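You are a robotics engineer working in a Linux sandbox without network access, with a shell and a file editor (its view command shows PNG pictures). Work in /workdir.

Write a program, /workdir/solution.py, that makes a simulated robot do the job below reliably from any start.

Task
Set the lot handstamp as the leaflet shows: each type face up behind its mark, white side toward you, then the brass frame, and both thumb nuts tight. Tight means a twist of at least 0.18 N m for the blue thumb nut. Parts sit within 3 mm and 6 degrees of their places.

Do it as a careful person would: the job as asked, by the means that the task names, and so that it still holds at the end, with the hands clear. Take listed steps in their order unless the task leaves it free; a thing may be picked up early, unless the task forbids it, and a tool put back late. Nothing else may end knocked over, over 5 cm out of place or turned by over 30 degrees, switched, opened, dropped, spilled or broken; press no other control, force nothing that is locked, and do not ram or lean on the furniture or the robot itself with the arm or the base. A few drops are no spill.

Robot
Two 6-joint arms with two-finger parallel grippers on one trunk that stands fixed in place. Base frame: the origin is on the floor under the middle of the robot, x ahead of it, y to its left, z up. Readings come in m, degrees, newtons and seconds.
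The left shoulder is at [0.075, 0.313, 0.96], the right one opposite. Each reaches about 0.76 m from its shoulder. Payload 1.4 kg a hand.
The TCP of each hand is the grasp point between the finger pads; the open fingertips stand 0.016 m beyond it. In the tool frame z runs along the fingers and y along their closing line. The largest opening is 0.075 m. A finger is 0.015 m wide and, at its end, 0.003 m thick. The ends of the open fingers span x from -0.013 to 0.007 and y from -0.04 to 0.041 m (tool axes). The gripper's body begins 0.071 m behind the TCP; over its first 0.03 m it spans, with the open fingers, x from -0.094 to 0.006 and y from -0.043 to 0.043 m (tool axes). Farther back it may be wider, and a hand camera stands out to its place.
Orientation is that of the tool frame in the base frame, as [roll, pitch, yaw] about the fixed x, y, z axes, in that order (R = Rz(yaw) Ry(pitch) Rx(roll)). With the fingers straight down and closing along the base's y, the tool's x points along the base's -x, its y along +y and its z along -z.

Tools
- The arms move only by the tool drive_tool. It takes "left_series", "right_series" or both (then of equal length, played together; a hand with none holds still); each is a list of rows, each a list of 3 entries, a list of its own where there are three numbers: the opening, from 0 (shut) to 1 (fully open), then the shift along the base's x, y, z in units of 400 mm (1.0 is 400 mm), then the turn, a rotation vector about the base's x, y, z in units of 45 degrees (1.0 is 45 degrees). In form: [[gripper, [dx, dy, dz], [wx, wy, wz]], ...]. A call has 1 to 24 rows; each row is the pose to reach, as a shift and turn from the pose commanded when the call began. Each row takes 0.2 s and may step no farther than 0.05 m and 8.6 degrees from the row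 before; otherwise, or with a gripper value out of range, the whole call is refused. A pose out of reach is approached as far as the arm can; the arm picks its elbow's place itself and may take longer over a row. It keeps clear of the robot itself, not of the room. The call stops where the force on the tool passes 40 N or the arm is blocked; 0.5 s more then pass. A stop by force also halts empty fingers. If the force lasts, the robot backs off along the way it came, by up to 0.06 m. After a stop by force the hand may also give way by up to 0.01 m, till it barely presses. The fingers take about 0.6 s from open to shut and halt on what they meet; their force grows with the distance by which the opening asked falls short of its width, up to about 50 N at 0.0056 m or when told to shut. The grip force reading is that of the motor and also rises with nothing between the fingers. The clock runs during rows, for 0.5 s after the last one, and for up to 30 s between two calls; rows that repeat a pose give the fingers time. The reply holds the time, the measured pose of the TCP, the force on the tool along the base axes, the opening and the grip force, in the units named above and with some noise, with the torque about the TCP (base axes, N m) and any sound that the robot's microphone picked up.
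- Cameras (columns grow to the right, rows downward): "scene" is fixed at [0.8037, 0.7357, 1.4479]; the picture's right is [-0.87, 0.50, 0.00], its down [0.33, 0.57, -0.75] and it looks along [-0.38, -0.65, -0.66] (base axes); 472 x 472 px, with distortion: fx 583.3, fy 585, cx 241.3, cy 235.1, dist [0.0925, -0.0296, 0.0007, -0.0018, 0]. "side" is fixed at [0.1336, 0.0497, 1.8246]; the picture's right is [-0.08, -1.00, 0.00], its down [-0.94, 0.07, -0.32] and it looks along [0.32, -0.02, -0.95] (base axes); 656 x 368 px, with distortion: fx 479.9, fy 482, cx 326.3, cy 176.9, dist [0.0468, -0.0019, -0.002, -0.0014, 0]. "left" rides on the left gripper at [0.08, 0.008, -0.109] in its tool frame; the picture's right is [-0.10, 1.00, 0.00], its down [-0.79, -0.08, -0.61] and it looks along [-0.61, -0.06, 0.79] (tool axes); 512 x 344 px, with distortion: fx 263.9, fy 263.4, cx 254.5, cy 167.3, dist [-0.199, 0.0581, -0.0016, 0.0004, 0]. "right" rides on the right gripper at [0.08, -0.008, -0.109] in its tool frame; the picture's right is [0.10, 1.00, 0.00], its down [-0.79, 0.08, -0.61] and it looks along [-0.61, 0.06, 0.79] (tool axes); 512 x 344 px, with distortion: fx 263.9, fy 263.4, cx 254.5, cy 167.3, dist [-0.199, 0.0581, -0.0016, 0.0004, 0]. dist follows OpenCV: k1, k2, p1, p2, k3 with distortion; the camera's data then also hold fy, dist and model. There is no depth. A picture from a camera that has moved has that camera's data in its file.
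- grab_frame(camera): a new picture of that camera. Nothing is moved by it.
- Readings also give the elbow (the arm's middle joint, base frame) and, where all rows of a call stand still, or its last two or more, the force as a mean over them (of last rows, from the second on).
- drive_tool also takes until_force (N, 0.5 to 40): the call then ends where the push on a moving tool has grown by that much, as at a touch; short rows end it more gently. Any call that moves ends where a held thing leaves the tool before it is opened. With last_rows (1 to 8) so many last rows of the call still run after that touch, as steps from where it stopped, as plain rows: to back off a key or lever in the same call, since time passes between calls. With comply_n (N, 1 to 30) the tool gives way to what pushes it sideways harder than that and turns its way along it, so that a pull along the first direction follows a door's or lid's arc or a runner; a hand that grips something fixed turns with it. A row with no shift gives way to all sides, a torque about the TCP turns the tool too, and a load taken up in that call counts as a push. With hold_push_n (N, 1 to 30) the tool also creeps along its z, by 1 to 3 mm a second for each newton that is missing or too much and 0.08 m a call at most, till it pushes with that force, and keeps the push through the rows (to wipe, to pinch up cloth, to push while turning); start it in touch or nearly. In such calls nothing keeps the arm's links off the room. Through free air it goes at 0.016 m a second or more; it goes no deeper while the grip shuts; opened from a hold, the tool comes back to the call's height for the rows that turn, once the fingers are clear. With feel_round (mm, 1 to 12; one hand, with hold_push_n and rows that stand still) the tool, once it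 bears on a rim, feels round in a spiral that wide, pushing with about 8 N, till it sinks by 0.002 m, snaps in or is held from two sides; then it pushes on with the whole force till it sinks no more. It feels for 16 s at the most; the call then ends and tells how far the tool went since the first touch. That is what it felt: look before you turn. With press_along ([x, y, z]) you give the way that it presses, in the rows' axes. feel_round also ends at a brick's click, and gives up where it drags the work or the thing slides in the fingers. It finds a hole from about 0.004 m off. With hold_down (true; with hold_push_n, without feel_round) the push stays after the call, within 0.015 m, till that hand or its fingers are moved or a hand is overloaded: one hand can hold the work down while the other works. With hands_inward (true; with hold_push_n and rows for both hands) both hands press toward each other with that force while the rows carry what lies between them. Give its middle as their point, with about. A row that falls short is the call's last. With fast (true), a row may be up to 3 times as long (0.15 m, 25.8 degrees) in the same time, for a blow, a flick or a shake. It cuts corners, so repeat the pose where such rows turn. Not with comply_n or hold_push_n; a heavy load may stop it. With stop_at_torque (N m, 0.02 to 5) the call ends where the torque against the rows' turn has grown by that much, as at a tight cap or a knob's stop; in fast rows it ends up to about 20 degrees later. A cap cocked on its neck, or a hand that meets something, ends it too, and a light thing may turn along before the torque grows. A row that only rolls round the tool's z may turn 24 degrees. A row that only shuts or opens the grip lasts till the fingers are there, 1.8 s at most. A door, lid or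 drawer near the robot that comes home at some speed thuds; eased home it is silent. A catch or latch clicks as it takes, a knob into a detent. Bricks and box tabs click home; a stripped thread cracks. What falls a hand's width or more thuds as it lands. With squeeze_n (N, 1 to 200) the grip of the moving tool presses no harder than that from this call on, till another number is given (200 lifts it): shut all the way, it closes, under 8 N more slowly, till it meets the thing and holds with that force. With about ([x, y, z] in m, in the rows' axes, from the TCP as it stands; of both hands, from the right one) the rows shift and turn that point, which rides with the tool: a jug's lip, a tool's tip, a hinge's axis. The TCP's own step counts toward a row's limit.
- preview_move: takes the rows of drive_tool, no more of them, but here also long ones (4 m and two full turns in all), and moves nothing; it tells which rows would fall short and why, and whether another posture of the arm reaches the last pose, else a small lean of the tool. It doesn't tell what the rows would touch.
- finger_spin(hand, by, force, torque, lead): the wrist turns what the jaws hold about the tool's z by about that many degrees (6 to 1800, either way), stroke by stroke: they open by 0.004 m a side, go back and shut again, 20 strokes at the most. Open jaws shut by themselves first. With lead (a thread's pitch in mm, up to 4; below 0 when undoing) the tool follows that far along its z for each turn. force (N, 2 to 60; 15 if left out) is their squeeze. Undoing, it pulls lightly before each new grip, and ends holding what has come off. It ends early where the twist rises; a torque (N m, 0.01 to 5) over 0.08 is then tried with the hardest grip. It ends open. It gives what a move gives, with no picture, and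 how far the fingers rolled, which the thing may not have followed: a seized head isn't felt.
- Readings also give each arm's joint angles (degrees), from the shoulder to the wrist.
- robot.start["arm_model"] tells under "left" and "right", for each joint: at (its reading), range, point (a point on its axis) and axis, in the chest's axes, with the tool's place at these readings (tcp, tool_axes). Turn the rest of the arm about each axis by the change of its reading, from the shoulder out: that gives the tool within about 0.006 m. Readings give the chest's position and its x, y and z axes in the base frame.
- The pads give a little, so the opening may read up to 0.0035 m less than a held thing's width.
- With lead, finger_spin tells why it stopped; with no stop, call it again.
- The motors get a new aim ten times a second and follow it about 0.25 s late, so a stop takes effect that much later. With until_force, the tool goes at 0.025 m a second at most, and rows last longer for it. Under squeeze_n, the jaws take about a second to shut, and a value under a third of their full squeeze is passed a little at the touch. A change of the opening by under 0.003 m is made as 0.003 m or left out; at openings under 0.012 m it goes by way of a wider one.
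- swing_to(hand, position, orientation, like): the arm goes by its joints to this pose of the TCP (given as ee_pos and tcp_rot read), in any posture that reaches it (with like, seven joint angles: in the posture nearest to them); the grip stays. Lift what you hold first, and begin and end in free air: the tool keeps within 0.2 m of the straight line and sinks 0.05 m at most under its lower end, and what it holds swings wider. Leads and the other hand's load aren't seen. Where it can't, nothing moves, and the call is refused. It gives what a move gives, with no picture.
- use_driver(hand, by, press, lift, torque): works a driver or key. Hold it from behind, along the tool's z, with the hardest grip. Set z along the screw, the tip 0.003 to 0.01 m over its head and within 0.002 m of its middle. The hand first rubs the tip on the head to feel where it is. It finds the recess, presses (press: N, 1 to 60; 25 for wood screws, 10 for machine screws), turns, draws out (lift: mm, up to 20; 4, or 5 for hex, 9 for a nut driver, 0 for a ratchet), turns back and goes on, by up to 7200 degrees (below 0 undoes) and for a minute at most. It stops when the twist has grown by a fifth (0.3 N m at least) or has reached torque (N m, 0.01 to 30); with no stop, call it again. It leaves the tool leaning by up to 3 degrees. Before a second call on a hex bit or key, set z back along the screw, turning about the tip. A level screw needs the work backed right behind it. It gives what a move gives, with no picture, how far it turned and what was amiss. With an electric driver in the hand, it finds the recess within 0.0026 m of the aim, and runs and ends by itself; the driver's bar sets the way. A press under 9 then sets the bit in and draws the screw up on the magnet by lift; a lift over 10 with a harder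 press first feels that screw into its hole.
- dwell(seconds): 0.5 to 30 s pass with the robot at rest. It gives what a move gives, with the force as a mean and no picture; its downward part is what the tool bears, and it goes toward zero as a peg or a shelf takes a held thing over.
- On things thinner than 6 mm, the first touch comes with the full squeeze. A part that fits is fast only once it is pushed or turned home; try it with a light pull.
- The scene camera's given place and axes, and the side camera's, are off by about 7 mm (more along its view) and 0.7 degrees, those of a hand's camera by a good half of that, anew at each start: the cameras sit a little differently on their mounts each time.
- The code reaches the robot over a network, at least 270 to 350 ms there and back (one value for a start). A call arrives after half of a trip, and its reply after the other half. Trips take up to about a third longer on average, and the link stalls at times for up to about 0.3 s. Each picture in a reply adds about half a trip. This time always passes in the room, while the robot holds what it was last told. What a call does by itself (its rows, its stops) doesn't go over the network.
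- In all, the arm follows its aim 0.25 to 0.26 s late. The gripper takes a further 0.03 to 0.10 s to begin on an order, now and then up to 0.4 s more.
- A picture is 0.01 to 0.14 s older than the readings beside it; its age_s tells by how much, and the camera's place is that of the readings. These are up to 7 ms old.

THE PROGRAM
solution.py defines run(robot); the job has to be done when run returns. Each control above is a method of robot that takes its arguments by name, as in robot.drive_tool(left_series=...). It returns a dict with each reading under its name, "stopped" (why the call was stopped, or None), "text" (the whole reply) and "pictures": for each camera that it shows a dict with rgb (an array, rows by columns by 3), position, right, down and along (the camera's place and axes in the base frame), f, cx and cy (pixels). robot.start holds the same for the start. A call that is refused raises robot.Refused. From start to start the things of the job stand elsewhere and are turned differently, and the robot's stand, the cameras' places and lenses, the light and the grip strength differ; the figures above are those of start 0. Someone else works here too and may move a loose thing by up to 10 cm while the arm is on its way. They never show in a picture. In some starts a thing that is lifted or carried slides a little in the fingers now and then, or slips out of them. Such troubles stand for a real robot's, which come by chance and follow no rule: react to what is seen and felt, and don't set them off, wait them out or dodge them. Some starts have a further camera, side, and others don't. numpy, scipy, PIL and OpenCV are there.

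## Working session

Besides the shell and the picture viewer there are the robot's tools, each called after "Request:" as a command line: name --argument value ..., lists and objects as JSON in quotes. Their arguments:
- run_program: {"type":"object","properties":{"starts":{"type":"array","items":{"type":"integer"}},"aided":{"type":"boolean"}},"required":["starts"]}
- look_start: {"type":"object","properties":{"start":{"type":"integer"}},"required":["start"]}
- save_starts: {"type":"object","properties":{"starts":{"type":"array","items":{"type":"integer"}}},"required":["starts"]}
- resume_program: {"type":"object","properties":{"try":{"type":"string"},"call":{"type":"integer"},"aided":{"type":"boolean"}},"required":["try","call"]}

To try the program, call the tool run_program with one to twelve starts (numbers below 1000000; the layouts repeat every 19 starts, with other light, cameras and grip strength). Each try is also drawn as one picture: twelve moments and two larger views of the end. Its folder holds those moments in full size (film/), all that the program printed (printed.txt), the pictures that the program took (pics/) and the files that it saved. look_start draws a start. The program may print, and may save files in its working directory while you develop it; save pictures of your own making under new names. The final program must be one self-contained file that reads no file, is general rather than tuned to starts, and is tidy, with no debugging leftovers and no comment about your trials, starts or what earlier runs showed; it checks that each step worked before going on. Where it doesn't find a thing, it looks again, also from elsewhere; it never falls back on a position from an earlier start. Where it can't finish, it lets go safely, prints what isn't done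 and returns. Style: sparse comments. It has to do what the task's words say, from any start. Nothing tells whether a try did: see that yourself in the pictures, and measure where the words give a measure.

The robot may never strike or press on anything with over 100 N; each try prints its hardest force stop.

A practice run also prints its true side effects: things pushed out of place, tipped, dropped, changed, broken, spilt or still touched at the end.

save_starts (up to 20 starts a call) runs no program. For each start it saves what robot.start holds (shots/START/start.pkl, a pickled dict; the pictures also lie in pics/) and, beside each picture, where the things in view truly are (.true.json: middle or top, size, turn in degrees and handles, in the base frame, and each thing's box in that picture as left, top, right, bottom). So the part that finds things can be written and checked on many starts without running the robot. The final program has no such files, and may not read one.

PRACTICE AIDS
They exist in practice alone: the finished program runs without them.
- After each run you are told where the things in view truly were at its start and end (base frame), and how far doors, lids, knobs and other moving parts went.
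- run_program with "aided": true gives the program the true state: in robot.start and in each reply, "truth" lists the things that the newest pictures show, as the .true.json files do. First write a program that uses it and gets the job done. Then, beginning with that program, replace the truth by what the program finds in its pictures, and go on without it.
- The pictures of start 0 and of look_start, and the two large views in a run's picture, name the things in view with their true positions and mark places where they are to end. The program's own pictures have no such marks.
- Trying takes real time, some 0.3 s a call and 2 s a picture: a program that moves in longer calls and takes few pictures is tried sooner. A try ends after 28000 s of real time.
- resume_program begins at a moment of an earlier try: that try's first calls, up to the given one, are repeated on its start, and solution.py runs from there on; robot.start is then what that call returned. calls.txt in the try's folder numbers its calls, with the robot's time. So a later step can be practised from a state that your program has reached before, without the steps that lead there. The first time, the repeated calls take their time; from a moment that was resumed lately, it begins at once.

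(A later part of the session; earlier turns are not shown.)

```bash
cd /workdir; cat src/d_arm.py src/e_plan.py
```

```text
# -------------------------------------------------------------------- arms

JOINTS = [0, 1, 3, 4, 5, 6]
PLAY = np.array([0.45, 1.55, 1.1, 0.9, 0.7, 0.7]) * DEG
BACKLASH = 0.14 * DEG
STIFFNESS = np.array([80, 80, 80, 10, 10, 10]) * 1000.0
TREMBLE = PLAY * (1, 1, -1, 1, 1, 1)
DOWN = np.diag([-1.0, 1.0, -1.0])
FULL_OPENING = 75.0
WRIST = np.array([-44.0, 0, -166])
# The arm follows badly with its elbow straighter than this.
LEAST_BEND = 35 * DEG
MISHAPS = ('out of reach', 'a pose was out of reach'), ('leant on', 'the arm touched something')


class Arm:
    """One arm with its camera. Its joint offsets and its place are learnt from what it sees."""

    def __init__(self, robot, side):
        self.robot, self.side = robot, side
        self.mirror = 1 if side == 'left' else -1
        model = robot.start['arm_model'][side]
        chest = np.array(robot.start['chest position'])
        self.zero = np.radians(model['at'])[JOINTS]
        self.limits = np.radians(model['range'])[JOINTS].T
        self.pivots = (np.array(model['point'])[JOINTS] + chest) * 1000
        self.axes = unit(np.array(model['axis'])[JOINTS])
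        self.zero_pose = pose((np.array(model['tcp']) + chest) * 1000,
                              Rotation.from_matrix(np.transpose(model['tool_axes'])).as_matrix())
        self.base = pose()
        self.errors = np.zeros((3, 6))
        self.doubt = np.diag(np.r_[30, 30, 30, DEG * np.r_[0.4, 0.4, 2, 1, 1.2, 1.2, 4, 3, 3, 0, 3, 3, 3, 0, 0],
                                   np.full(6, BACKLASH)] ** 2)
        self.reading = self.zero
        self.held = self.way = self.tint = None
        # The held thing in the tool frame: as it was taken, after it has slid, and as last seen.
        self.taken = self.anchor = self.grip = None
        self.read(robot.start)
        self.aim, self.sag, self.burden = self.reading.copy(), np.zeros(6), 0
        self.asked = self.opening
        self.mount = self.told_mount = inv(self.forward(self.reading)[0]) @ camera_pose(robot.start['pictures'][side])

    def forward(self, q):
        """Tool poses in the base frame and their Jacobians."""
        shape = q.shape[:-1]
        R, t, pivots, axes = np.broadcast_to(np.eye(3), shape + (3, 3)), np.zeros(shape + (3,)), [], []
        for i, (pivot, axis) in enumerate(zip(self.pivots, self.axes)):
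            pivots.append(R @ pivot + t)
            axes.append(R @ axis)
            K, angle = skew(axis), (q[..., i] - self.zero[i])[..., None, None]
            R = R @ (np.eye(3) + np.sin(angle) * K + (1 - np.cos(angle)) * (K @ K))
            t = pivots[-1] - R @ pivot
        T = np.zeros(shape + (4, 4))
        T[..., :3, :3], T[..., :3, 3], T[..., 3, 3] = R, t, 1
        T = T @ self.zero_pose
        pivots, axes = np.stack(pivots, -2), np.stack(axes, -2)
        J = np.concatenate([np.cross(axes, T[..., None, :3, 3] - pivots), axes], -1)
        return T, np.swapaxes(J, -1, -2)

    def inverse(self, goals, q):
        """Joint angles for tool poses in the base frame, and how far they miss."""
        q = np.broadcast_to(q, goals.shape[:-2] + (6,)).copy()
        scale = np.array([1, 1, 1, 200, 200, 200])
        for _ in range(30):
            T, J = self.forward(q)
            miss, J = gap(goals, T) * scale, J * scale[:, None]
            if np.abs(miss).max() < 0.01:
                break
            Jt = np.swapaxes(J, -1, -2)
            step = solve(Jt @ J + 20 * np.eye(6), Jt @ miss[..., None])[..., 0]
            q = np.clip(q + step / np.maximum(np.abs(step).max(-1, keepdims=True) / 0.5, 1), *self.limits)
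        return q, norm(miss, axis=-1)

    def joints_for(self, goals):
        """True joint angles for tool poses in the work frame, and a measure of the room left to the arm's limits."""
        goals = inv(self.base) @ goals
        q = np.tile(np.array([0, 30, 95, 45, 90, 0]) * DEG, goals.shape[:-2] + (1,))
        out = carried(goals, WRIST[None])[..., 0, :] - self.pivots[0]
        heading = np.arctan2(out[..., 1], out[..., 0])
        facing = np.arctan2(-goals[..., 1, 0], -goals[..., 0, 0])
        q[..., 0] = -self.mirror * heading
        q[..., 5] = np.clip(self.mirror * ((facing - heading + np.pi) % (2 * np.pi) - np.pi), -2, 2)
        q, miss = self.inverse(goals, q)
        readings = q - self.error(q)
        to_limit = np.minimum(readings - self.limits[0], self.limits[1] - readings).min(-1)
        return q, np.where(miss < 0.5, np.minimum(2 * (readings[..., 2] - LEAST_BEND), 4 * to_limit) / DEG, -miss)

    def motor_rims(self, tool):
        """Points round the wrist motor, which stands out from the hand on the side away from the shoulder."""
        wrist = carried(tool, WRIST[None])[0]
        out = unit(np.cross(tool[:3, 2], np.cross(Z, wrist - carried(self.base, self.pivots[:1])[0])))
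        angles = np.arange(12)[:, None] * 30 * DEG
        rim = 33 * (np.cos(angles) * tool[:3, 2] + np.sin(angles) * np.cross(out, tool[:3, 2]))
        return np.vstack([wrist + far * out + rim for far in (45, 65, 85)])

    def tools_at(self, q):
        return self.base @ self.forward(q)[0]

    def weight_arms(self, q):
        """The lever of the hand's weight about each joint, in m."""
        return -self.forward(q)[1][..., 2, :] / 1000

    def error(self, q):
        """How far the true joint angles lie beyond their readings."""
        offsets, flex, slack = self.errors
        return offsets + flex * self.weight_arms(q) + slack

    @property
    def joints(self):
        return self.reading + self.error(self.reading + self.errors[0])

    @property
    def tool(self):
        return self.tools_at(self.joints)

    def read(self, reply):
        self.reply = reply
        T = pose(np.array(reply[self.side + '_ee_pos']) * 1000,
                 Rotation.from_euler('xyz', reply[self.side + '_tcp_rot'], degrees=True).as_matrix())
        reading = self.inverse(T, np.radians(reply[self.side + '_joint angles'])[JOINTS])[0]
        moved, self.reading = np.abs(reading - self.reading), reading
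        self.opening = reply[self.side + '_opening'] * 1000
        kept = np.r_[np.ones(18), np.exp(-moved / (0.5 * DEG))]
        self.errors[2] *= kept[18:]
        self.doubt = self.doubt * np.outer(kept, kept) + np.diag(
            np.r_[np.zeros(6), 1e-5 * (moved.mean() + 2 * moved), np.zeros(6), (1 - kept[18:] ** 2) * BACKLASH ** 2])
        self.carry()
        return reply

    def carry(self):
        if self.held:
            self.held.T = self.tool @ self.grip

    def sensitivity(self):
        """How the camera's pose changes with what is learnt."""
        T, J = self.forward(self.joints)
        tool = self.base @ T
        camera = tool @ self.mount
        J = lever(camera[:3, 3] - tool[:3, 3]) @ np.kron(np.eye(2), self.base[:3, :3]) @ J
        return np.hstack([lever(camera[:3, 3]), J, J * self.weight_arms(self.joints), J])

    def camera_doubt(self):
        H = self.sensitivity()
        return H @ self.doubt @ H.T + spread(0.15, 0.05)

    def distrust(self):
        self.doubt[6:12, 6:12] += DEG ** 2 * np.eye(6)

    def learn(self, camera, doubt):
        H, before = self.sensitivity(), self.camera_doubt()
        gain = self.doubt @ H.T @ inv(before)
        for _ in range(2):
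            step = gain @ gap(camera, self.tool @ self.mount)
            self.base = pose(step[:3], turn(step[3:6])) @ self.base
            self.errors += step[6:].reshape(3, 6)
        self.doubt = self.doubt - gain @ (before - doubt) @ gain.T

    def picture(self):
        """A picture taken at rest."""
        for _ in range(4):
            picture = self.robot.grab_frame(camera=self.side)['pictures'][self.side]
            if norm(gap(camera_pose(picture) @ inv(self.told_mount), self.forward(self.reading)[0])[:3]) < 2.2:
                break
            self.read(self.robot.dwell(seconds=0.5))
        view = View(picture, self.tool @ self.mount)
        view.hide_hand(self.tool, self.opening)
        return view

    def send(self, aims, openings, may_stop=False, **options):
        """Drives through these joint aims, and tells whether it got to their end."""
        openings = np.broadcast_to(openings, len(aims))
        for first in range(0, len(aims), 24):
            steps = gap(self.forward(aims[first:first + 24])[0], self.forward(self.aim)[0])
            rows = [[float(np.clip(o / FULL_OPENING, 0, 1)), (s[:3] / 400).tolist(), (s[3:] / DEG / 45).tolist()]
                    for s, o in zip(steps, openings[first:])]
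            self.read(self.robot.drive_tool(**{self.side + '_series': rows}, **options))
            self.aim, self.asked = aims[first:first + 24][-1], openings[first:first + 24][-1]
            stopped = self.reply['stopped'] or next((why for sign, why in MISHAPS if sign in self.reply['text']), None)
            if stopped:
                self.aim_anew()
                if not may_stop:
                    raise Trouble(stopped)
                return False
            if self.held and not may_stop and self.opening < self.way.width - 6:
                raise Trouble('the %s has slipped out of the fingers' % self.held.name)
        return True

    def aim_anew(self):
        """Sets the commanded pose, which a stop leaves unknown, to where the arm is."""
        self.sag = np.zeros(6)
        self.aim = self.reading + self.bias(self.reading)
        T = self.forward(self.aim)[0]
        with contextlib.suppress(self.robot.Refused):
            self.read(self.robot.swing_to(hand=self.side, position=(T[:3, 3] / 1000).tolist(),
                                          orientation=Rotation.from_matrix(T[:3, :3]).as_euler('xyz', True).tolist(),
                                          like=np.insert(self.aim / DEG, 2, 0).tolist()))

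    def follow(self, path, opening=None, **options):
        """Follows true joint angles, leading each joint by the lag of its friction."""
        path = path - self.error(path)
        lead = np.clip(self.aim - self.reading - self.bias(self.reading), -PLAY / 2, PLAY / 2)
        aims, last = [], self.reading
        for q in path:
            share = np.clip(np.abs(q - last) / (0.15 * DEG), 0, 1)
            lead = lead + share * (np.sign(q - last) * PLAY / 2 - lead)
            aims.append(q + lead)
            last = q
        aims = self.in_rows(np.array(aims) + self.bias(path))
        return self.send(aims, self.asked if opening is None else opening, **options)

    def bias(self, q, force=(0, 0, 0)):
        """How far the aims must lie beyond these joint angles to bear the load and push with a force."""
        force = (np.asarray(force, float) + Z * self.burden) @ self.base[:3, :3]
        return self.sag + (force[..., None, :] @ self.forward(q)[1][..., :3, :])[..., 0, :] / STIFFNESS

    def unload(self):
        """Leaves the weight of the held thing to what it rests on."""
        aim = self.aim - self.bias(self.reading)
        self.burden = 0
        self.send(np.linspace(self.aim, aim + self.sag, 5)[1:], self.asked)

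    def tremble(self, tools, forces=(0, 0, 0), strength=1.0, fade=8):
        """Goes through tool poses, one to a row, with a tremor that frees the joints of their friction."""
        forces = np.broadcast_to(forces, (len(tools), 3))
        rows = np.minimum(np.arange(len(tools) + fade + 1), len(tools) - 1)
        q = self.inverse(inv(self.base) @ np.array(tools), self.joints)[0]
        aims = (q - self.error(q) + self.bias(q, forces))[rows]
        sizes = np.r_[np.full(len(tools), strength), np.linspace(strength, 0.55, fade), 0]
        return self.send(aims + (sizes * (-1) ** np.arange(len(rows)))[:, None] * TREMBLE, self.asked)

    def poise(self, goal, within=0.6, tries=4):
        """Brings the tool to rest at a pose in free air, as closely as the readings can tell."""
        for _ in range(tries):
            self.tremble([goal] * 2, strength=1.3)
            miss = gap(goal, self.tool)
            self.sag += 0.5 * (self.inverse(inv(self.base) @ goal, self.joints)[0] - self.joints)
            self.sag = np.clip(self.sag, -DEG, DEG)
            if norm(miss[:3] * (1, 1, 0.5)) < within:
                break
        return miss

    def in_rows(self, aims):
        rows = [self.aim]
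        for aim in aims:
            fine = self.forward(np.linspace(rows[-1], aim, 9))[0]
            steps = gap(fine[1:], fine[:-1])
            n = 8 * max(norm(steps[:, :3], axis=1).max() / 45, norm(steps[:, 3:], axis=1).max() / (8 * DEG))
            rows += list(np.linspace(rows[-1], aim, int(n) + 2)[1:])
        return np.array(rows[1:])

    def way_along(self, path):
        """The way from the first joint angles to each, in mm; turns and swings of the joints count too."""
        tools = self.forward(path)[0]
        steps = gap(tools[1:], tools[:-1])
        sizes = norm(steps[:, :3], axis=1), 250 * norm(steps[:, 3:], axis=1), 380 * np.abs(np.diff(path, axis=0))[:, :4].max(1)
        return np.r_[0, np.cumsum(np.max(sizes, 0) + 1e-6)]

    def line(self, start, goal, pace, ease=True):
        """True joint angles along a straight move, about `pace` mm to a row."""
        step = gap(goal, start)
        n = int(self.way_along(self.inverse(inv(self.base) @ np.array([start, goal]), self.joints)[0])[1] / pace) + 1 + ease
        shares = np.arange(1, n + 1) / n
        if ease:
            shares = np.sin(shares * np.pi / 2)
        return self.inverse(inv(self.base) @ np.array([nudged(start, step * s) for s in shares]), self.joints)[0]

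    def paced(self, knots, pace=32):
        """True joint angles along a way through some knots, slow at both ends."""
        fine = np.vstack([np.linspace(a, b, 12, endpoint=False) for a, b in zip(knots, knots[1:])] + [knots[-1:]])
        way = self.way_along(fine)
        ends = np.minimum([0.3 * pace, 0.15 * pace, 0.7 * pace], way[-1] * np.array([0.25, 0.1, 0.3]))
        middle = way[-1] - ends[0] - ends[2]
        stops = np.r_[ends[0] + np.linspace(0, middle, int(middle / pace) + 2), way[-1] - ends[1], way[-1]]
        return np.transpose([np.interp(stops, way, joint) for joint in fine.T])

    def slide(self, goal, pace=20, **options):
        return self.follow(self.line(self.tool, goal, pace), **options)

    def settle(self, goal, within, tries=3):
        """Repeats small moves till the readings put the tool at the goal."""
        miss = 0
        for _ in range(tries):
            if miss > 3:
                self.tremble([goal] * 2, fade=4)
            else:
                self.slide(goal)
            miss = np.abs(gap(goal, self.tool)[:3]).max()
            if miss < within:
                break
        if miss > 7:
            raise Trouble('something holds the %s hand back' % self.side)

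    def aim_for(self, tool):
        q = self.joints_for(tool)[0]
        return q - self.error(q) + self.bias(q)

    def set_opening(self, opening, rows=2, **options):
        return self.send(np.tile(self.aim, (rows, 1)), opening, **options)


# ---------------------------------------------------------------- planning

def grip_pose(tip, yaw, tilt, lean=0):
    """The tool with the middle of its fingertips at `tip`, tilted about its closing line."""
    R = turn(Y * -lean * DEG) @ turn(Z * yaw * DEG) @ turn(Y * -tilt * DEG) @ DOWN
    return pose(np.asarray(tip, float) - 16 * R[:, 2], R)


def nut_grip(yaw, tilt):
    return grip_pose(turn(Z * yaw * DEG) @ (4 * np.tan(tilt * DEG) - 3, 0, 3 + 0.06 * abs(tilt)), yaw, tilt)


@dataclasses.dataclass(eq=False)
class Grip:
    """A way to hold a thing: the tool in its frame, its width, a cost, and the tool as it is set down."""
    tool: np.ndarray
    width: float
    cost: float
    seats: bool = True
    down: np.ndarray = None
    spare: float = 14

    def __post_init__(self):
        self.down = self.tool if self.down is None else self.down
        self.opening = self.width + self.spare


@functools.cache
def grips_for(kind):
    grips = []
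    if kind == 'type':
        for yaw in (0, 90, 180, -90):
            along, width = turn(Z * yaw * DEG) @ X, 16 if yaw % 180 else TYPE_WIDTH
            for tilt, off in itertools.product((0, *range(-50, -19, 5), -10, 10, *range(20, 51, 5)), (-5.5, -4, -2, 0, 2, 4, 5.5)):
                tip = along * (off + 6 * np.tan(tilt * DEG)) + Z * (20.5 + 0.04 * abs(tilt))
                grips.append(Grip(grip_pose(tip, yaw, tilt), width, (tilt / 22) ** 2 + (off / 4) ** 2, width == 16))
            # A type that lies is held askew and rights itself the last bit as it is set down.
            for tilt, side in itertools.product(range(45, 136, 5), (-1, 1)):
                tool = grip_pose(side * 0.5 * along + 21 * Z, yaw, side * tilt)
                tipped = pose(2.2 * Z, turn(np.cross(Z, along) * side * 13 * DEG))
                grips.append(Grip(tool, width, 9, False, tipped @ tool))
            # In a narrow place it is taken as it can be, and laid down elsewhere.
            for tilt, side, depth, z in itertools.product((70, 90, 110), (-1, 1), (0.5, -3), (4.5, 17, 22, 28)):
                tool = grip_pose(side * depth * along + z * Z, yaw, side * tilt)
                grips.append(Grip(tool, 24 if z < 9 and yaw % 180 else width, 15 - depth, False, spare=9))
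        for roll, yaw, depth in itertools.product(range(0, 360, 15), (90, -90), (1.5, -2)):
            tool = yawed(17.6 * Z, roll) @ grip_pose(depth * X, yaw, 0, 90)
            grips.append(Grip(tool, 35.3, 16 - depth, False, spare=9))
    elif kind == 'nut':
        for yaw, tilt in itertools.product(range(0, 360, 30), range(-40, 41, 10)):
            grips.append(Grip(nut_grip(yaw, tilt), 26, (tilt / 22) ** 2))
    else:
        # Far away the frame is only reached with the hand leaning across it.
        for yaw, tilt, lean in itertools.product((90, -90), range(-30, 31, 10), (-20, -10, 0, 7, 10, 13, 16, 18, 20)):
            low = 2.5 + 0.05 * abs(tilt)
            tool = grip_pose(Z * (low - 0.22 * abs(lean)), yaw, tilt, lean)
            tool = shifted(tool, Z * max(-11.2 - carried(tool, finger_points(50, [16], 20))[:, 2].min(), 0))
            grips.append(Grip(tool, 40, (tilt / 22) ** 2 + abs(lean) / 3, lean == 0, grip_pose(Z * low, yaw, tilt), 10))
        # Where it has fallen it may have to be taken by one of its long bars, or by an end.
        for yaw, tilt, lean, side, along, depth in itertools.product((90, -90), (-20, 0, 20), range(-15, 91, 15),
                                                                     (-1, 1), (0, -30, 30), (1.5, 3.5)):
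            tool = grip_pose((14.5 * side, along, 4), yaw, tilt, -side * lean) @ pose(depth * Z)
            rolled = pose(Z * (2 + abs(lean) / 3), turn(Y * -side * min(lean, 60) * DEG))
            grips.append(Grip(tool, 12, 15 - depth + (abs(tilt) + abs(along) + abs(lean)) / 15, False, rolled @ tool))
        for yaw, tilt, end in itertools.product((0, 180), range(10, 51, 10), (-83.9, 83.9)):
            tool = grip_pose((0, end, 1.5 + 0.09 * abs(tilt)), yaw, tilt)
            dipped = carried(tool, finger_points(0, range(17), 2))
            dipped = dipped[dipped[:, 2] < FRAME_THICK, 0]
            tool = shifted(tool, -X * (dipped.min() + dipped.max()) / 2)
            grips.append(Grip(tool, 53.1, 18 + abs(tilt) / 15, False, spare=10))
    return grips


def clearance(arm, obstacles, tools, opening, load=None):
    """Least distance between the obstacles and the hand, with what it carries, at each tool pose."""
    centres, radii = hand_balls(round(opening))
    if load is not None:
        centres, radii = np.vstack([centres, load]), np.r_[radii, np.zeros(len(load))]
    least = []
    for T in tools:
        near = obstacles.around(T[:3, 3] - 30 * T[:3, 2], 140)
        least.append(min((near.distance(carried(T, centres)) - radii).min(), near.distance(arm.motor_rims(T)).min() - 4))
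    return np.array(least)


def reach_costs(arm, tools):
    """How near the arm's limits each tool pose lies; infinite where it can't be come down to."""
    cost = np.full(tools.shape[:-2], np.inf)
    downward = tools[..., 2, 2] < -0.6
    if downward.any():
        room = arm.joints_for(np.array([tools[downward], shifted(tools[downward], Z * 45)]))[1].min(0)
        cost[downward] = np.interp(room, (8, 18, 25, 32, 40), (12, 4.5, 2, 0.7, 0), left=np.inf)
    return cost


def room_cost(arm, obstacles, tool, grip, seating=False):
    """How tightly the hand fits at a tool pose; infinite where it doesn't."""
    openings = [grip.width - 1] if seating else [grip.width, grip.opening]
    free = np.array([clearance(arm, obstacles, [tool], opening)[0] for opening in openings])
    least = 1.5 if seating and grip.width < 20 else 0.4
    return np.inf if free.min() < least else 4 * np.mean(np.maximum(1 - free / 3.75, 0) ** 2)
```

```bash
cd /workdir; cat src/f_bench.py
```

```text
# ------------------------------------------------------------------- bench

class Bench:
    """The arms and all that is known of the things before them."""

    def __init__(self, robot):
        self.robot = robot
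        self.rng = np.random.default_rng(0)
        self.arms = [Arm(robot, side) for side in ('left', 'right')]
        self.board, self.block, self.leaflet = self.bodies = [make_board(), make_block(), make_leaflet()]
        self.active = self.view = None
        self.found, self.last_seen, self.sights = {}, {}, []
        self.whim, self.grudges = 0, collections.Counter()

    def loose(self):
        return [b for b in self.bodies if b.kind != 'fixed' and b.holder is None and not b.seated]

    def place_of(self, body):
        return body.T

    def obstacles(self, *without):
        return Boxes([b for body in self.bodies if body.holder is None and body not in without
                      for b in body.solid.placed(self.place_of(body))])

    def whims(self, count, size=0):
        """Random costs, so that what has failed is next tried in another way."""
        return (size + self.whim) * self.rng.random(count)

    def forget(self, body):
        self.bodies.remove(body)
        self.last_seen[body.name] = body.middle

    # Moving

    def travel(self, arm, goal, opening=None):
        """Goes to a tool pose by a low and short way that keeps clear of everything."""
        obstacles, ends = self.obstacles(), np.array([arm.tool, goal])
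        load = carried(arm.grip, arm.held.outline) if arm.held else None
        at_ends = clearance(arm, obstacles, ends, opening or arm.opening, load)
        if arm.joints_for(goal)[1] < 2 or at_ends[1] < 0:
            raise Trouble('a pose is out of the %s hand\'s reach' % arm.side)

        def tried(vias):
            q, room = arm.joints_for(np.array([*vias, goal]))
            path = arm.paced(np.vstack([arm.joints, q[:-1][room[:-1] > 3], q[-1]]))
            tools = arm.tools_at(path)
            needed = (at_ends - 1.5 + 0.2 * norm(tools[:, None, :3, 3] - ends[:, :3, 3], axis=-1)).min(1).clip(max=14)
            return (clearance(arm, obstacles, tools, opening or arm.opening, load) - needed).min(), path, vias

        def ways():
            for level, front in itertools.product((0, 92, 120, 150), (np.inf, 5, -35, -80, -130)):
                rises = np.maximum(level - ends[:, 2, 3], 0)
                # Beside the leaflet the way bends outward.
                outer = [shifted(T, (-0.25 * rise, -15 * (T[0, 3] > 60 > front), rise)) for T, rise in zip(ends, rises)]
                inner = [shifted(T, X * min(front - T[0, 3], 0)) for T in outer]
                yield outer[0], *inner, outer[1]
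            for _ in range(80):
                yield [shifted(T, self.rng.normal(0, 18, 3)) for T in best[2]]

        best = -np.inf,
        for vias in ways():
            best = max(best, tried(vias), key=by_first)
            if best[0] >= 0:
                break
        if best[0] < -6:
            raise Trouble('no free way for the %s hand' % arm.side)
        arm.follow(best[1], opening)

    def park(self, arm):
        goal = arm.base @ pose((230, 480 * arm.mirror, 950), DOWN)
        if norm(gap(goal, arm.tool)[:3]) > 40:
            self.travel(arm, goal)

    def use(self, arm):
        if self.active is not arm:
            self.park(self.arms[1 - self.arms.index(arm)])
            self.active = arm

    def view_from(self, target, distance, arms=None, facing=None, whim=0, spare=15, opening=FULL_OPENING):
        """Brings a hand to where a point lies some way beyond its fingertips, in its camera's sight."""
        ways = np.array(list(itertools.product(range(-120, 121, 20), range(-20, 41 if facing is None else 26, 15), (1, 1.35))))
        tools = np.array([grip_pose(target, yaw, tilt) @ pose(-Z * distance * far) for yaw, tilt, far in ways])
        yaws, tilts, fars = ways.T
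        taste = (yaws / 60) ** 2 if facing is None else 12 * np.sin((yaws - facing) * DEG) ** 2
        taste = taste + ((tilts - 12) / 20) ** 2 + 6 * (fars - 1) + self.whims(len(ways), whim)
        arms, obstacles = arms or self.arms, self.obstacles()
        costs = np.array([reach_costs(arm, tools) + taste + 1.5 * (arm is not self.active) for arm in arms])
        for k, i in zip(*np.unravel_index(np.argsort(costs, None)[:np.isfinite(costs).sum()], costs.shape)):
            eye = (tools[i] @ arms[k].mount)[:3, 3]
            if (clearance(arms[k], obstacles, tools[i:i + 1], opening)[0] > spare
                    and obstacles.cast(eye, unit(target - eye)[None])[0][0] > norm(target - eye) - 45):
                self.use(arms[k])
                self.travel(arms[k], tools[i], opening)
                return arms[k]
        raise Trouble('no place to look from')

    # Seeing

    def place_camera(self, view, doubt):
        """Moves a view's camera to where the things at rest fit best; gives the share of edges that do."""
        expected = view.T
        edges = Edges(view, self.bodies, 5, [body for body in self.bodies if body.holder is None])
        if len(edges) < 30:
            return 0

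        def tried(start, reaches=(8, 5, 3, 2)):
            view.T = start
            return align(view, edges, expected, doubt, reaches), view.T

        best = tried(expected)
        if best[0] < 0.7 or np.trace(doubt[:3, :3]) > 200:
            faces = np.array([carried(b.T, FACE * Z[None])[0] for b in self.bodies if b.kind == 'type'])
            view.T = expected
            best = max([best] + [tried(T) for T in camera_guesses(view, 2 * doubt, faces.reshape(-1, 3))], key=by_first)
        for k in range(60):
            if best[0] > 0.7 - 0.004 * k:
                break
            centre, size = (best[1], 0.1) if k % 2 else (expected, 1 + k / 10)
            start = nudged(centre, self.rng.multivariate_normal(np.zeros(6), size * doubt))
            best = max(best, tried(start, (12, 8, 5, 3, 2)), key=by_first)
        view.T = best[1]
        return best[0]

    def look(self, arm):
        """Takes a picture and updates the arm's calibration and the things in view."""
        view = self.view = arm.picture()
        expected, self.found = view.T, {}
        for _ in range(2):
            view.T, doubt = expected, arm.camera_doubt()
            self.share = self.place_camera(view, doubt)
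            if self.share > 0.4:
                break
            arm.distrust()
        else:
            raise Unseen('the %s camera does not make out the board' % arm.side)
        if arm.held:
            self.follow_held(arm)
        self.edges = Edges(view, self.bodies)
        camera_doubt, found = adjust(view, self.edges, expected, doubt, (5, 4, 3, 3, 2, 2))
        arm.learn(view.T, camera_doubt)
        for body, (T, body_doubt, count, share) in found.items():
            self.found[body] = count, share
            if count < 12 or share < 0.45 or body is self.board:
                continue
            if body.holder:
                arm.grip = arm.mount @ inv(view.T) @ T
            else:
                body.T, body.doubt = T, (body_doubt + body.doubt) / 2
                body.sure |= body.kind != 'type' and count > 25 and share > 0.6
        arm.carry()

    def fit_alone(self, body):
        return fit_body([self.view], self.bodies, body)

    def follow_held(self, arm):
        """Expects the held thing where it was, unless the last picture shows that it has slid or swung."""
        body, tool = arm.held, self.view.T @ inv(arm.mount)
        pads, before, down = tool @ pose(10 * Z), tool @ arm.anchor, tool[:3, 1] * tool[2, 1] - Z
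        across = unit(np.cross(tool[:3, 1], pads[:3, 3] - self.view.place))
        A = lever(before[:3, 3] - pads[:3, 3]) @ np.kron(np.eye(2), pads[:3, :3])
        body.doubt = A @ spread((1.2, 0.3, 0.6), (0.5, 1.5, 0.5)) @ A.T

        def moved(T, since):
            shift, swing = np.split(gap(T @ inv(since) @ pads, pads), 2)
            return shift @ across, norm(swing) / DEG

        def fitted(start):
            body.T = start
            share, T = self.fit_alone(body)
            mm, degrees = np.abs(moved(T, before))
            slide = down * moved(T, start)[0] * (down @ across) / max((down @ across) ** 2, 0.1)
            return (share - 0.03 * min(mm, 3) - 0.012 * mm - 0.015 * degrees,
                    shifted(start, slide) if mm > 1.5 or degrees > 5 else before)

        merit, T = 0, before
        if Boxes(self.board.solid.placed(pose()) + self.block.solid.placed(self.block.T)).distance(
                carried(before, body.outline)).min() > 4:
            slides = (0, 2.5) if body.kind == 'frame' else (0, 2.5, 5, 7.5, 10, -3)
            merit, T = max(map(fitted, [before] + [shifted(tool @ arm.taken, down * mm) for mm in slides]), key=by_first)
            if merit < 0.4:
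                swung = [pads @ pose(axes=turn(Y * a * DEG)) @ inv(pads) @ before for a in (-16, -8, 8, 16)]
                merit, T = max(map(fitted, swung + [shifted(T, 3 * down) for T in swung]), key=by_first)
                merit -= 0.1
        body.T = T if merit > 0.45 else before
        arm.anchor = arm.grip = inv(tool) @ body.T

    def in_sight(self, points, body=None, farthest=330):
        """The share of some points that the last picture shows."""
        sight = points - self.view.place
        reach = self.obstacles(body).cast(self.view.place, unit(sight))[0]
        return np.mean(self.view.shows(points) & (norm(sight, axis=1) < np.minimum(reach + 4, farthest)))

    def is_borne(self, points):
        """Whether a thing with this outline would rest on the board or beside it, and not behind the leaflet."""
        frames = [b for b in self.bodies if b.seated and b.kind == 'frame']
        ground = Boxes([b for body in [self.board, self.block] + frames for b in body.solid.placed(body.T)])
        middle = points.mean(0)
        tops = ground.tops(points - 5 * unit((points - middle) * (1, 1, 0)))
        if abs(tops.max() - points[:, 2].min()) > 3 or middle[0] > 250 or middle[0] > 66 and middle[1] > -80:
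            return False
        borne = points[tops > tops.max() - 1, :2] - middle[:2]
        return borne.min(0).max() < 3 and borne.max(0).min() > -3

    def covered_by(self, bodies, boxes=()):
        """The pixels of the last picture that the hand, some bodies and some further boxes cover."""
        mask = self.view.hidden.copy()
        for points in [carried(b.T, b.outline) for b in bodies] + [carried(T, half * CORNERS) for T, half, _ in boxes]:
            if self.view.shows(points, 0).any():
                cv2.fillConvexPoly(mask, cv2.convexHull(np.round(self.view.project(points)).astype(np.int32)), 1)
        return cv2.dilate(mask, np.ones((7, 7), np.uint8)) > 0

    def take_stock(self, arm, missed=None):
        """Looks, forgets the parts that have left their places and adds those that are new."""
        self.look(arm)
        paint, before = paints(self.view, arm.tint), list(self.bodies)
        for body in self.loose():
            if body.standing_type:
                continue
            support, covered = likeness(self.view, paint, body, body.T[None])
            count, share = self.found.get(body, (0, 1))
            discoloured = support[0] < 0.1 * covered[0] and (count < 40 or share < 0.55)
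            misfit = count > 25 and share < 0.2 or count > 20 and share < 0.4 and not body.sure
            if (discoloured or misfit) and self.in_sight(carried(body.T, body.outline), body) > 0.3:
                self.forget(body)
        self.read_types(paint)
        self.spot_parts(paint, BLUE, make_nut)
        self.spot_parts(paint, BRASS, make_frame)
        if any(body not in before for body in self.bodies):
            self.look(arm)
        if missed and not self.at_hand(missed):
            self.spot_fallen(paint, missed.split()[0])

    def read_types(self, paint):
        view, red, top = self.view, paint[RED] > 0.7, CORNERS * (7, 6, 0)

        def legible(place, farthest=320, flattest=0.55):
            sight = view.place - place
            return norm(sight) < farthest and unit(sight)[2] > flattest and view.shows(place + top).all()

        standing = [b for b in self.loose() if b.standing_type]
        missing = [b for b in standing if legible(b.T[:3, 3] + FACE * Z, 300)
                   and self.in_sight(b.T[:3, 3] + FACE * Z + top, b) == 1 and self.found.get(b, (0, 0))[1] < 0.6]
        for pixel in patches(red & ~self.covered_by(b for b in self.bodies if b.seated or b.holder), 10):
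            places = [view.on_level([pixel], level + FACE)[0] for level in LEVELS]
            faces = [Face(view, p) for p in places if legible(p) and self.is_borne(p + top - FACE * Z)]
            face = max(faces, key=lambda f: f.fit - abs(f.T[2, 3]) / 1000, default=None)
            if face is None or face.fit < 0.7:
                continue
            new, close = make_type(face.name[-1], face.T), legible(face.T[:3, 3] + FACE * Z, 260, 0.65)
            body = min(standing, key=lambda b: norm((b.T - face.T)[:2, 3]), default=None)
            if body and norm((body.T - face.T)[:2, 3]) < 11:
                missing = [b for b in missing if b is not body]
                lead = face.lead(body.name, body.T)
                away = (face.best(face.like(body.name, body.T, 9))[2] - body.T)[:3, 3] * (1, 1, 0)
                if norm(away) < 3 and lead > -0.04 * body.sure:
                    body.sure |= close and lead > 0.04
                    if close and self.found.get(body, (0, 0))[1] < 0.45:
                        body.T, self.found[body] = shifted(body.T, away), (0, 0.5)
                    continue
                if body.sure and not close:
                    continue
                standing.remove(body)
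                self.forget(body)
            elif likeness(view, paint, new, new.T[None])[0][0] < 0 and self.fit_alone(new)[0] < 0.6:
                continue
            new.sure = close and face.lead(face.name, face.T) > 0.04
            for twin in self.loose():
                twin.sure &= twin.name != new.name
            self.bodies.append(new)
        for body in missing:
            self.forget(body)

    def spot_parts(self, paint, material, make):
        """Adds parts that lie flat, from patches of their colour that nothing known accounts for."""
        view, sample = self.view, make(pose())
        mask = (paint[material] > 0.3) & ~self.covered_by(b for b in self.bodies if b.kind == sample.kind)
        sizes = np.array([3, np.ptp(sample.outline, axis=0).max() / 12, 0, 0, 0, 8 * DEG])
        for pixel in patches(cv2.erode(mask.astype(np.uint8), np.ones((3, 3))), 60)[:5]:
            fits = []
            for level in LEVELS:
                place = view.on_level([pixel], level + 7)[0] - 7 * Z
                seeds = [yawed(place, yaw) for yaw in range(0, 360, 15)]
                seeds = [T for T in seeds if self.is_borne(carried(T, sample.outline))]
                if seeds and norm(place - view.place) < 380:
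                    fits.append(fit_shape([(view, paint)], sample, seeds, 0 * Z, sizes, self.rng))
            best = 0.5, None
            for _, purity, T in sorted(fits, key=by_first, reverse=True)[:4]:
                points = carried(T, sample.outline)
                if (purity > 0.4 and self.is_borne(points) and self.in_sight(points, farthest=400) > 0.5
                        and self.obstacles(self.board, self.block).distance(points).min() > -3):
                    best = max(best, self.fit_alone(make(T)), key=by_first)
            if best[1] is not None:
                self.bodies.append(make(best[1]))

    def spot_fallen(self, paint, kind):
        """Seeks a part in any attitude that it can rest in; it is sure once two pictures agree."""
        view, (make, material, least, pivot, sizes, turns) = self.view, FALLEN[kind]
        sample = make(pose())
        formers = [b for b in self.loose() if b.name == sample.name and not b.sure and not b.standing_type]
        others, obstacles = [b for b in self.bodies if b not in formers], self.obstacles(*formers)
        cradle = [b for b in self.board.looks.placed(pose()) if MATERIALS[b[2]] == 'cradle' and kind == 'type']
        alike = self.covered_by([self.leaflet] + [b for b in others if b.kind == kind], cradle)
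        known = self.covered_by(b for b in others if b.kind != 'fixed')
        paint = np.where(known, paint.clip(0), paint) * ~alike
        sights, best = self.sights[-2:] + [(view, paint)], (0.8, None)

        def fitted(seeds, scale=1):
            return fit_shape(sights, sample, seeds, pivot, sizes * scale, self.rng)

        def hover(T):
            return obstacles.distance(carried(T, sample.outline)).min()

        def near(pixel):
            x, y, _ = place = view.on_level([pixel], 0)[0]
            return norm(place - view.place) < 400 and x < 240 and abs(y) < 345

        pixels = patches(cv2.erode(np.uint8((paint[material] > 0.2) & ~known), np.ones((2, 2))), least)
        fits = [fitted([b.T @ pose(pivot)]) for b in formers]
        for pixel, level, attitudes in itertools.product([*filter(near, pixels)][:3], (-3, 9, 25, 45), turns):
            place = view.on_level([pixel], level)[0]
            fits.append(fitted([yawed(place, yaw) @ T for yaw in range(0, 360, 15) for T in attitudes]))
        fits = sorted(fits, key=lambda fit: -fit[0] / (1 + abs(hover(fit[2])) / 40))

        def starts():
            for _, _, T in fits[:8]:
                yield fitted([T @ pose(pivot)], 0.5)[2]
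            for roll in (-20, -10, 10, 20, -6, 6) if best[1] and kind == 'frame' else ():
                yield best[1].T @ pose(FRAME_THICK * Z, turn(Y * roll * DEG)) @ pose(-FRAME_THICK * Z)

        for body in map(make, starts()):
            body.doubt = spread(4, 8)
            for reaches in ((8, 6, 5, 4), (5, 4, 3), (3, 2, 2))[kind != 'frame':]:
                share, body.T = fit_body([v for v, _ in sights], others, body, reaches)
            (support,), (covered,) = np.sum([likeness(*sight, body, body.T[None]) for sight in sights], 0)
            free = hover(body.T)
            if support > 0.4 * covered and -9 < free < 16:
                merit = share + 0.6 * support / max(fits[0][0], 1) - min(abs(free), 5) / 40
                best = max(best, (merit, body, free), key=by_first)
        self.merit = best[0]
        if best[1]:
            merit, body, free = best
            body = make(shifted(body.T, -free * (free < 3) * Z))
            for former in formers:
                apart = norm(carried(body.T, body.outline)[:, None] - carried(former.T, body.outline), axis=-1)
                body.sure |= apart.min(1).max() < 6 and merit > 1.05
                self.forget(former)
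            self.bodies.append(body)
            self.sights = sights

    def at_hand(self, name):
        """The loose parts that are sure to bear a name, or else the fallen types that may."""
        parts = [b for b in self.loose() if b.sure and b.kind == name.split()[0]]
        return [b for b in parts if b.name == name] or [b for b in parts if b.name == UNREAD]

    def find(self, name, near=np.zeros(3)):
        """Looks for a loose part as far as needed, and closely at all that may be it."""
        grid = [*itertools.product((-120, -10), range(-290, 291, 145)), (45, 60), (45, -60), (120, -160), (120, -290)]
        last = self.last_seen.get(name)
        places = sorted(grid, key=lambda p: norm(p - (near if last is None else last)[:2]))
        places = ([] if last is None else [last[:2]]) + places + places
        visited, self.sights = [], []

        def visits(body):
            return sum(norm(body.middle - place) < 15 for place in visited)

        for _ in range(70):
            for body in self.loose():
                body.sure |= body.standing_type and body.name != UNREAD and visits(body) > 1
            if self.at_hand(name):
                return min(self.at_hand(name), key=lambda b: norm(b.middle - near))
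            unsure = [b for b in self.loose() if b.kind == name.split()[0] and not b.sure and visits(b) < 4]
            body = min(unsure, key=lambda b: (b.name != name, norm(b.middle - near)), default=None)
            if not body and not places:
                break
            with contextlib.suppress(Trouble):
                if body:
                    visited.append(body.middle)
                    facing = yaw_of(body.T) + 90 * len(visited) * (not body.standing_type)
                    arm = self.view_from(body.middle, 110 if body.kind == 'frame' else 55, None, facing,
                                         4 * (visits(body) - 1))
                else:
                    arm = self.view_from(np.r_[places.pop(0), 15], 90, whim=4 * (len(places) < len(grid)))
                self.take_stock(arm, None if body and body.standing_type else name)
        raise Trouble('the %s was not found' % name)

    # Getting to know the place

    def find_work(self):
        """Places the work frame roughly, from the red type faces in their racks."""
        pictures = self.robot.start['pictures']
        for attempt in range(4):
            finds = {name: find_board(View(p, camera_pose(p))) for name, p in pictures.items()}
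            good = [T for name, (filled, T) in finds.items()
                    if filled >= 7 and (attempt or name not in ('left', 'right'))]
            if good:
                origin = nudged(good[0], np.mean([gap(T, good[0]) for T in good], 0))
                for arm in self.arms:
                    arm.base = inv(origin)
                return
            for arm in self.arms[:attempt]:
                arm.slide(grip_pose((300, (300 - 40 * attempt) * arm.mirror, 1020), -20 * arm.mirror, 0))
            pictures = {name: self.robot.grab_frame(camera=name)['pictures'][name] for name in pictures}
        raise Trouble('the stamp board was not found')

    def calibrate(self, arm, target):
        """Fits a hand's camera to its fingers, and the arm to the board."""
        mount = arm.mount
        for whim in (0, 3, 6, 9):
            self.view_from(target, 150, [arm], whim=whim, spare=40, opening=30)
            shots = [(arm.picture(), arm.opening)]
            arm.set_opening(FULL_OPENING)
            score, arm.mount = fit_mount(shots + [(arm.picture(), arm.opening)], mount, arm.mirror, self.rng)
            if score > 0.45 - 0.04 * whim:
                with contextlib.suppress(Unseen):
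                    self.look(arm)
                    arm.tint = board_tint(self.view, self.bodies)
                    return
        raise Trouble('the %s camera does not make out the board' % arm.side)

    def survey(self):
        self.find_work()
        self.bodies += [make_type('?', pose((*place, 0))) for place in RACK_PLACES]
        for arm in self.arms:
            rack = np.r_[RACK_PLACES[RACK_PLACES[:, 1] * arm.mirror > 0].mean(0), FACE]
            self.calibrate(arm, rack - 30 * arm.mirror * Y)
            self.take_stock(self.view_from(rack, 70, [arm]))
        self.find(FRAME, np.array([120, -200, 15]))
        for whim in (0, 3, 6):
            arm = self.view_from(BLOCK_TOP * Z, 60, whim=whim)
            self.look(arm)
            self.look(arm)
            if self.found.get(self.block, (0, 0))[1] > 0.7:
                self.block.print_edges = learn_marks(self.view, self.block)
                return
        raise Trouble('the block was not made out')
```

```bash
cd /workdir; cat src/dev.py; ls runs | tail -8; grep -n -B14 -A6 "holds the right" runs/057_start226/trace.txt | cut -c1-220 | head -80
```

```text
# ---- development harness
import pickle, time, sys, traceback, io
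np.set_printoptions(precision=1, suppress=True, linewidth=170)
NAMES = {'letter l': 'L', 'letter o': 'O', 'letter t': 'T', 'letter e': 'E', 'letter f': 'F', 'figure one': '1', 'figure two': '2', 'figure three': '3', 'figure four': '4', 'figure five': '5', 'figure seven': '7', 'figure nine': '9'}
def s6(g): return '[%.1f %.1f %.1f | %.1f %.1f %.1f]' % (*g[:3], *(g[3:] / DEG))
def sp(T): return s6(gap(T, pose()))
TRACE = []
def log(*a): TRACE.append(' '.join(map(str, a)))
_print = print
def print(*a): _print(*a); log('>>', *a)
class Proxy:
    def __init__(s, r): s.r = r; s.n = 0; s.start = r.start; s.Refused = r.Refused; s.log = []; s.last = r.start
    def __getattr__(s, k):
        f = getattr(s.r, k)
        def g(**kw):
            s.n += 1; out = f(**kw); s.last = out
            s.log.append((k, kw, {a: b for a, b in out.items() if a != 'pictures'}))
            if out.get('stopped'): log('   STOP', out['stopped'])
            for l in out.get('text', '').split('\n'):
                if 'sound' in l or 'thud' in l or 'click' in l or 'crack' in l: log('   SOUND', l)
            return out
        return g
def resume(robot, f):
    class U(pickle.Unpickler):
        def find_class(s, m, n): return globals()[n] if n in globals() and isinstance(globals()[n], type) else super().find_class(m, n)
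    j, Dev.n = U(open('/workdir/runs/' + f, 'rb')).load(); j.robot = robot; j.grudges = collections.Counter(); j.leaflet = j.bodies[2]; j.sights = []
    for a in j.arms: a.robot = robot
    for b in j.bodies: b.name = b.kind if b.kind in ('nut', 'frame') else b.name
    return j
def fz(a): return 'F%s M%s o%.1f f%.0f' % (a.reply[a.side + '_contact_force'], a.reply[a.side + '_wrist_torque'], a.opening, a.reply[a.side + '_finger_force'])
def gs(g):
    R = g.tool[:3, :3]; return 'y%d t%d c%.1f' % (round(np.degrees(np.arctan2(-R[0, 1], R[1, 1]))), round(np.degrees(np.arccos(-R[2, 2]))), g.cost)
def short(x):
    if isinstance(x, Arm): return x.side
    if isinstance(x, Body): return x.name + sp(x.T)
    if isinstance(x, Grip): return gs(x)
    if isinstance(x, np.ndarray): return sp(x) if x.shape == (4, 4) else str(x)
    if isinstance(x, (list, tuple)): return '(' + ' '.join(map(short, x)) + ')' if len(x) < 9 else '...'
    if isinstance(x, float): return '%.1f' % x
    return str(x)
def origin(start):
    things = start['truth']; things = things['things'] if isinstance(things, dict) else things
    c = np.array([t['centre'][:2] for t in things if t['name'].endswith('type')]) * 1000
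    best = max(((x, y) for x in (428, 478, 528) for y in range(-100, 101, 50)), key=lambda o: (norm(c[:, None] - o - RACK_PLACES, axis=-1) < 3).sum())
    return np.array((*best, 722.))
class Dev(Job):
    n = 0; org = None
    def look(self, arm):
        before = arm.tool; self.edges = None; g0 = arm.anchor
        pre = dict(marks=self.block.print_edges, bodies=[(b.name, b.T.copy(), b.doubt.copy(), b.holder is not None, b.seated) for b in self.bodies], tool=before, doubt=arm.camera_doubt(), mount=arm.mount, opening=arm.opening, side=arm.side, tint=arm.tint, grip=arm.grip, reading=arm.reading)
        try: super().look(arm); ok = True
        except Unseen: ok = False
        v = self.view; Dev.n += 1
        im = cv2.resize((255 * (v.rgb[:, :, ::-1] / 255) ** .7).astype(np.uint8), None, fx=2, fy=2, interpolation=cv2.INTER_CUBIC)
        if self.edges is not None and len(self.edges):
            e = self.edges; o, w, p, r = e.measure(v, np.array([b.T for b in e.bodies]), 2)
            for u, good in zip(v.project(p), abs(o) < 1): cv2.circle(im, tuple((((u + .5) * 2 - .5) * 16).astype(int)), 8, (0, 255, 0) if good else (255, 0, 255), -1, cv2.LINE_AA, 4)
        cv2.imwrite('k%03d.jpg' % Dev.n, im[::-1, ::-1], [cv2.IMWRITE_JPEG_QUALITY, 85])
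        pre.update(pic=dict(rgb=v.rgb, f=v.focal[0], fy=v.focal[1], cx=v.centre[0], cy=v.centre[1], dist=v.dist), T=v.T, after=[b.T.copy() for b in self.bodies], truth=self.robot.last.get('truth'))
        pickle.dump(pre, open('k%03d.pkl' % Dev.n, 'wb'))
        slid = gap(pose(-10 * Z) @ arm.anchor @ inv(pose(-10 * Z) @ g0), pose()) if arm.held else None
        tr = ''; things = self.robot.last.get('truth') or []
        if isinstance(things, dict): things = things.get('things', [])
        if things and self.org is None: self.org = origin(self.robot.start)
        if things and arm.held:
            b = arm.held; pts = carried(b.T, b.outline); mid = carried(b.T, ((b.outline.min(0) + b.outline.max(0)) / 2)[None])[0]
            c = [t for t in things if t['name'].split()[-1] == b.kind]
            if c:
                t = min(c, key=lambda t: norm(np.array(t['centre']) * 1000 - self.org - mid))
                tr = ' TRUE%s y%.0f t%.0f/%.0f' % (np.array(t['centre']) * 1000 - self.org - mid, (t['yaw'] + 90 - yaw_of(b.T) + 90) % 180 - 90, t.get('tilt', -1), np.degrees(np.arccos(min(b.T[2, 2], 1))))
        log('    k%03d %s t%.0f %.2f%s' % (Dev.n, arm.side[0], arm.reply['clock'], self.share, '' if ok else ' FAILED'), s6(gap(arm.tool, before)), ' '.join('%s:%d/%d' % (b.name.split()[-1], 100 * f[1], f[0]) for b, f in self.found.items() if b.kind != 'fixed' and norm(b.T[:3, 3] - arm.tool[:3, 3]) < 90 or b is self.block),
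            ('held ' + sp(arm.held.T) + (' SLID ' + s6(slid) if norm(slid[:3]) > 1.5 or norm(slid[3:]) > 3 * DEG else '')) if arm.held else '', tr)
        if not ok: raise Unseen('unseen')
    def take_stock(self, arm, *a):
        before = list(self.bodies); super().take_stock(arm, *a)
        gone = [b for b in before if b not in self.bodies and (b.name != UNREAD or not b.standing_type)]; new = [b for b in self.bodies if b not in before]
        if gone or new: log('   stock', *['-' + short(b) for b in gone], *['+' + short(b) + '!' * int(b.sure) for b in new])
    def work(self, arm, *a):
        super().work(arm, *a); log('     work', sp(inv(self.block.T) @ arm.held.T), fz(arm))
    def ck(self, name):
        r = self.robot; self.robot = None; v = self.view; self.view = self.edges = None; self.sights = []
        for a in self.arms: a.robot = None; a.reply = {k: x for k, x in a.reply.items() if k != 'pictures'}
        pickle.dump((self, Dev.n), open(name + '.ck', 'wb')); self.robot = r; self.view = v
        for a in self.arms: a.robot = r
        log('checkpoint', name, 'call', r.n)
    def persist(self, step, *a, **k):
        self.ck('c%d' % self.robot.n); t = time.process_time()
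        def wrapped(*b):
            try: return step(*b)
            except Trouble: raise
            except Exception: print(traceback.format_exc()); raise
        try: return super().persist(wrapped, *a, **k)
        finally: log('done', step.__name__, 'clock %.0f cpu %.0f' % (max(a.reply['clock'] for a in self.arms), time.process_time() - t)); open('trace.txt', 'w').write('\n'.join(TRACE))
def traced(cls, name, show=False):
    f = getattr(cls, name)
    @functools.wraps(f)
    def g(self, *a, **k):
        if not show: log(' ', name, *map(short, a))
        out = f(self, *a, **k)
        if show: log(' ', name, *map(short, a), '->', short(out))
        return out
    setattr(Dev, name, g)
for _n in ('pick', 'put', 'view_from', 'clear_hand', 'move_aside', 'check_line'): traced(Job, _n)
for _n in ('offset', 'strokes_for'): traced(Job, _n, True)
_tremble, _send = Arm.tremble, Arm.send
def tremble(self, tools, forces=(0, 0, 0), *a, **k):
    out = _tremble(self, tools, forces, *a, **k)
    if self.held and len(tools) > 2: log('     tremble', 'push' if np.any(forces) else '', sp(self.held.T), fz(self))
    return out
def send(self, aims, openings, may_stop=False, **k):
    out = _send(self, aims, openings, may_stop, **k)
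    if may_stop: log('     send', len(aims), sp(self.tool @ inv(pose(axes=DOWN))), fz(self))
    return out
_settle = Arm.settle
def settle(self, goal, within, *a):
    try: _settle(self, goal, within, *a)
    finally:
        if np.abs(gap(goal, self.tool)[:3]).max() > within + 0.5: log('     settle', within, s6(gap(goal, self.tool)), fz(self))
Arm.tremble, Arm.send, Arm.settle = tremble, send, settle
def run(robot):
    p = Proxy(robot)
    try: main(p)
    except Exception: print(traceback.format_exc())
    open('trace.txt', 'w').write('\n'.join(TRACE))
    pickle.dump(p.log, open('log.pkl', 'wb'))
def finish(job, stage):
    for stage in (stage, job.leave):
        try: stage()
        except (Trouble, job.robot.Refused) as trouble: print('Stopped:', trouble)
    print('Not done: ' + ', '.join(job.undone()) if job.undone() else 'The handstamp is set.')
def main(robot):
    job = Dev(robot); finish(job, job.do)
import types as _t
_m = sys.modules['devmod'] = _t.ModuleType('devmod')
for _k, _v in list(globals().items()):
    if isinstance(_v, type) and _v.__module__ == __name__: _v.__module__ = 'devmod'; setattr(_m, _k, _v)
056_start202
056_start205
056_start213
057_start205
057_start213
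057_start219
057_start222
057_start226
600-     send 2 [-3.1 89.6 52.4 | 3.9 -9.5 44.5] F[1.5, -2.3, 0.2] M[0.38, 0.11, 0.3] o24.1 f51
601-     send 2 [-3.1 90.1 52.3 | 3.6 -9.4 41.8] F[1.4, -1.8, 0.4] M[0.22, 0.08, 0.36] o24.1 f51
602-     send 2 [-3.5 89.5 52.3 | 3.4 -9.5 38.9] F[0.7, -1.2, 0.5] M[-0.14, 0.04, 0.38] o24.1 f51
603-     send 2 [-3.4 90.2 52.3 | 3.1 -9.6 36.1] F[0.6, -1.0, 0.4] M[0.18, 0.09, 0.43] o24.1 f51
604-     send 2 [-3.6 90.0 52.3 | 2.9 -9.6 33.3] F[1.1, -1.9, 0.5] M[0.31, 0.04, 0.47] o24.1 f51
605-     send 2 [-3.7 90.2 52.3 | 2.6 -9.7 30.7] F[-0.2, -3.1, 2.5] M[0.38, 0.05, 0.47] o24.1 f51
606-     send 2 [-3.9 90.3 52.3 | 2.4 -9.8 28.1] F[1.9, -2.8, 1.1] M[0.38, 0.06, 0.52] o24.1 f51
607-done fit_nut clock 1743 cpu 9
608-checkpoint c742 call 742
609-  pick right nut[24.9 -264.8 -0.4 | -0.2 -0.2 11.0] y-60 t0 c0.0
610-    k222 r t1752 0.69 [-1.2 1.4 1.6 | 0.4 0.2 0.3] nut:90/60  
611-     settle 2 [-5.6 1.1 -0.2 | 0.1 0.6 0.1] F[-1.0, -0.1, 0.6] M[-0.01, -0.01, 0.0] o40.5 f0
612-    k223 r t1759 0.65 [0.0 0.4 -1.3 | 0.3 0.0 0.2] nut:76/61  
613-     settle 1.2 [-7.3 3.5 -1.0 | -0.0 0.7 0.1] F[0.0, 0.4, -0.3] M[0.01, -0.01, 0.06] o40.5 f0
614:>> Trouble: something holds the right hand back
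615-  clear_hand
616-     send 3 [28.8 -265.7 57.5 | -0.0 -0.6 -48.6] F[1.1, -0.4, 0.1] M[0.01, -0.02, -0.02] o40.5 f0
617-  pick right nut[24.9 -264.7 -0.4 | 0.3 -0.4 -168.5] y120 t0 c0.0
618-    k224 r t1770 0.72 [0.3 -0.6 -1.0 | -0.0 -0.0 -0.1] nut:96/59  
619-    k225 r t1773 0.64 [-0.2 -0.2 0.0 | 0.1 0.0 0.1] nut:89/59  
620-     send 2 [21.9 -261.9 17.9 | -0.4 -0.2 -48.4] F[-1.7, -0.2, 1.0] M[0.01, -0.02, -0.01] o26.0 f23
```

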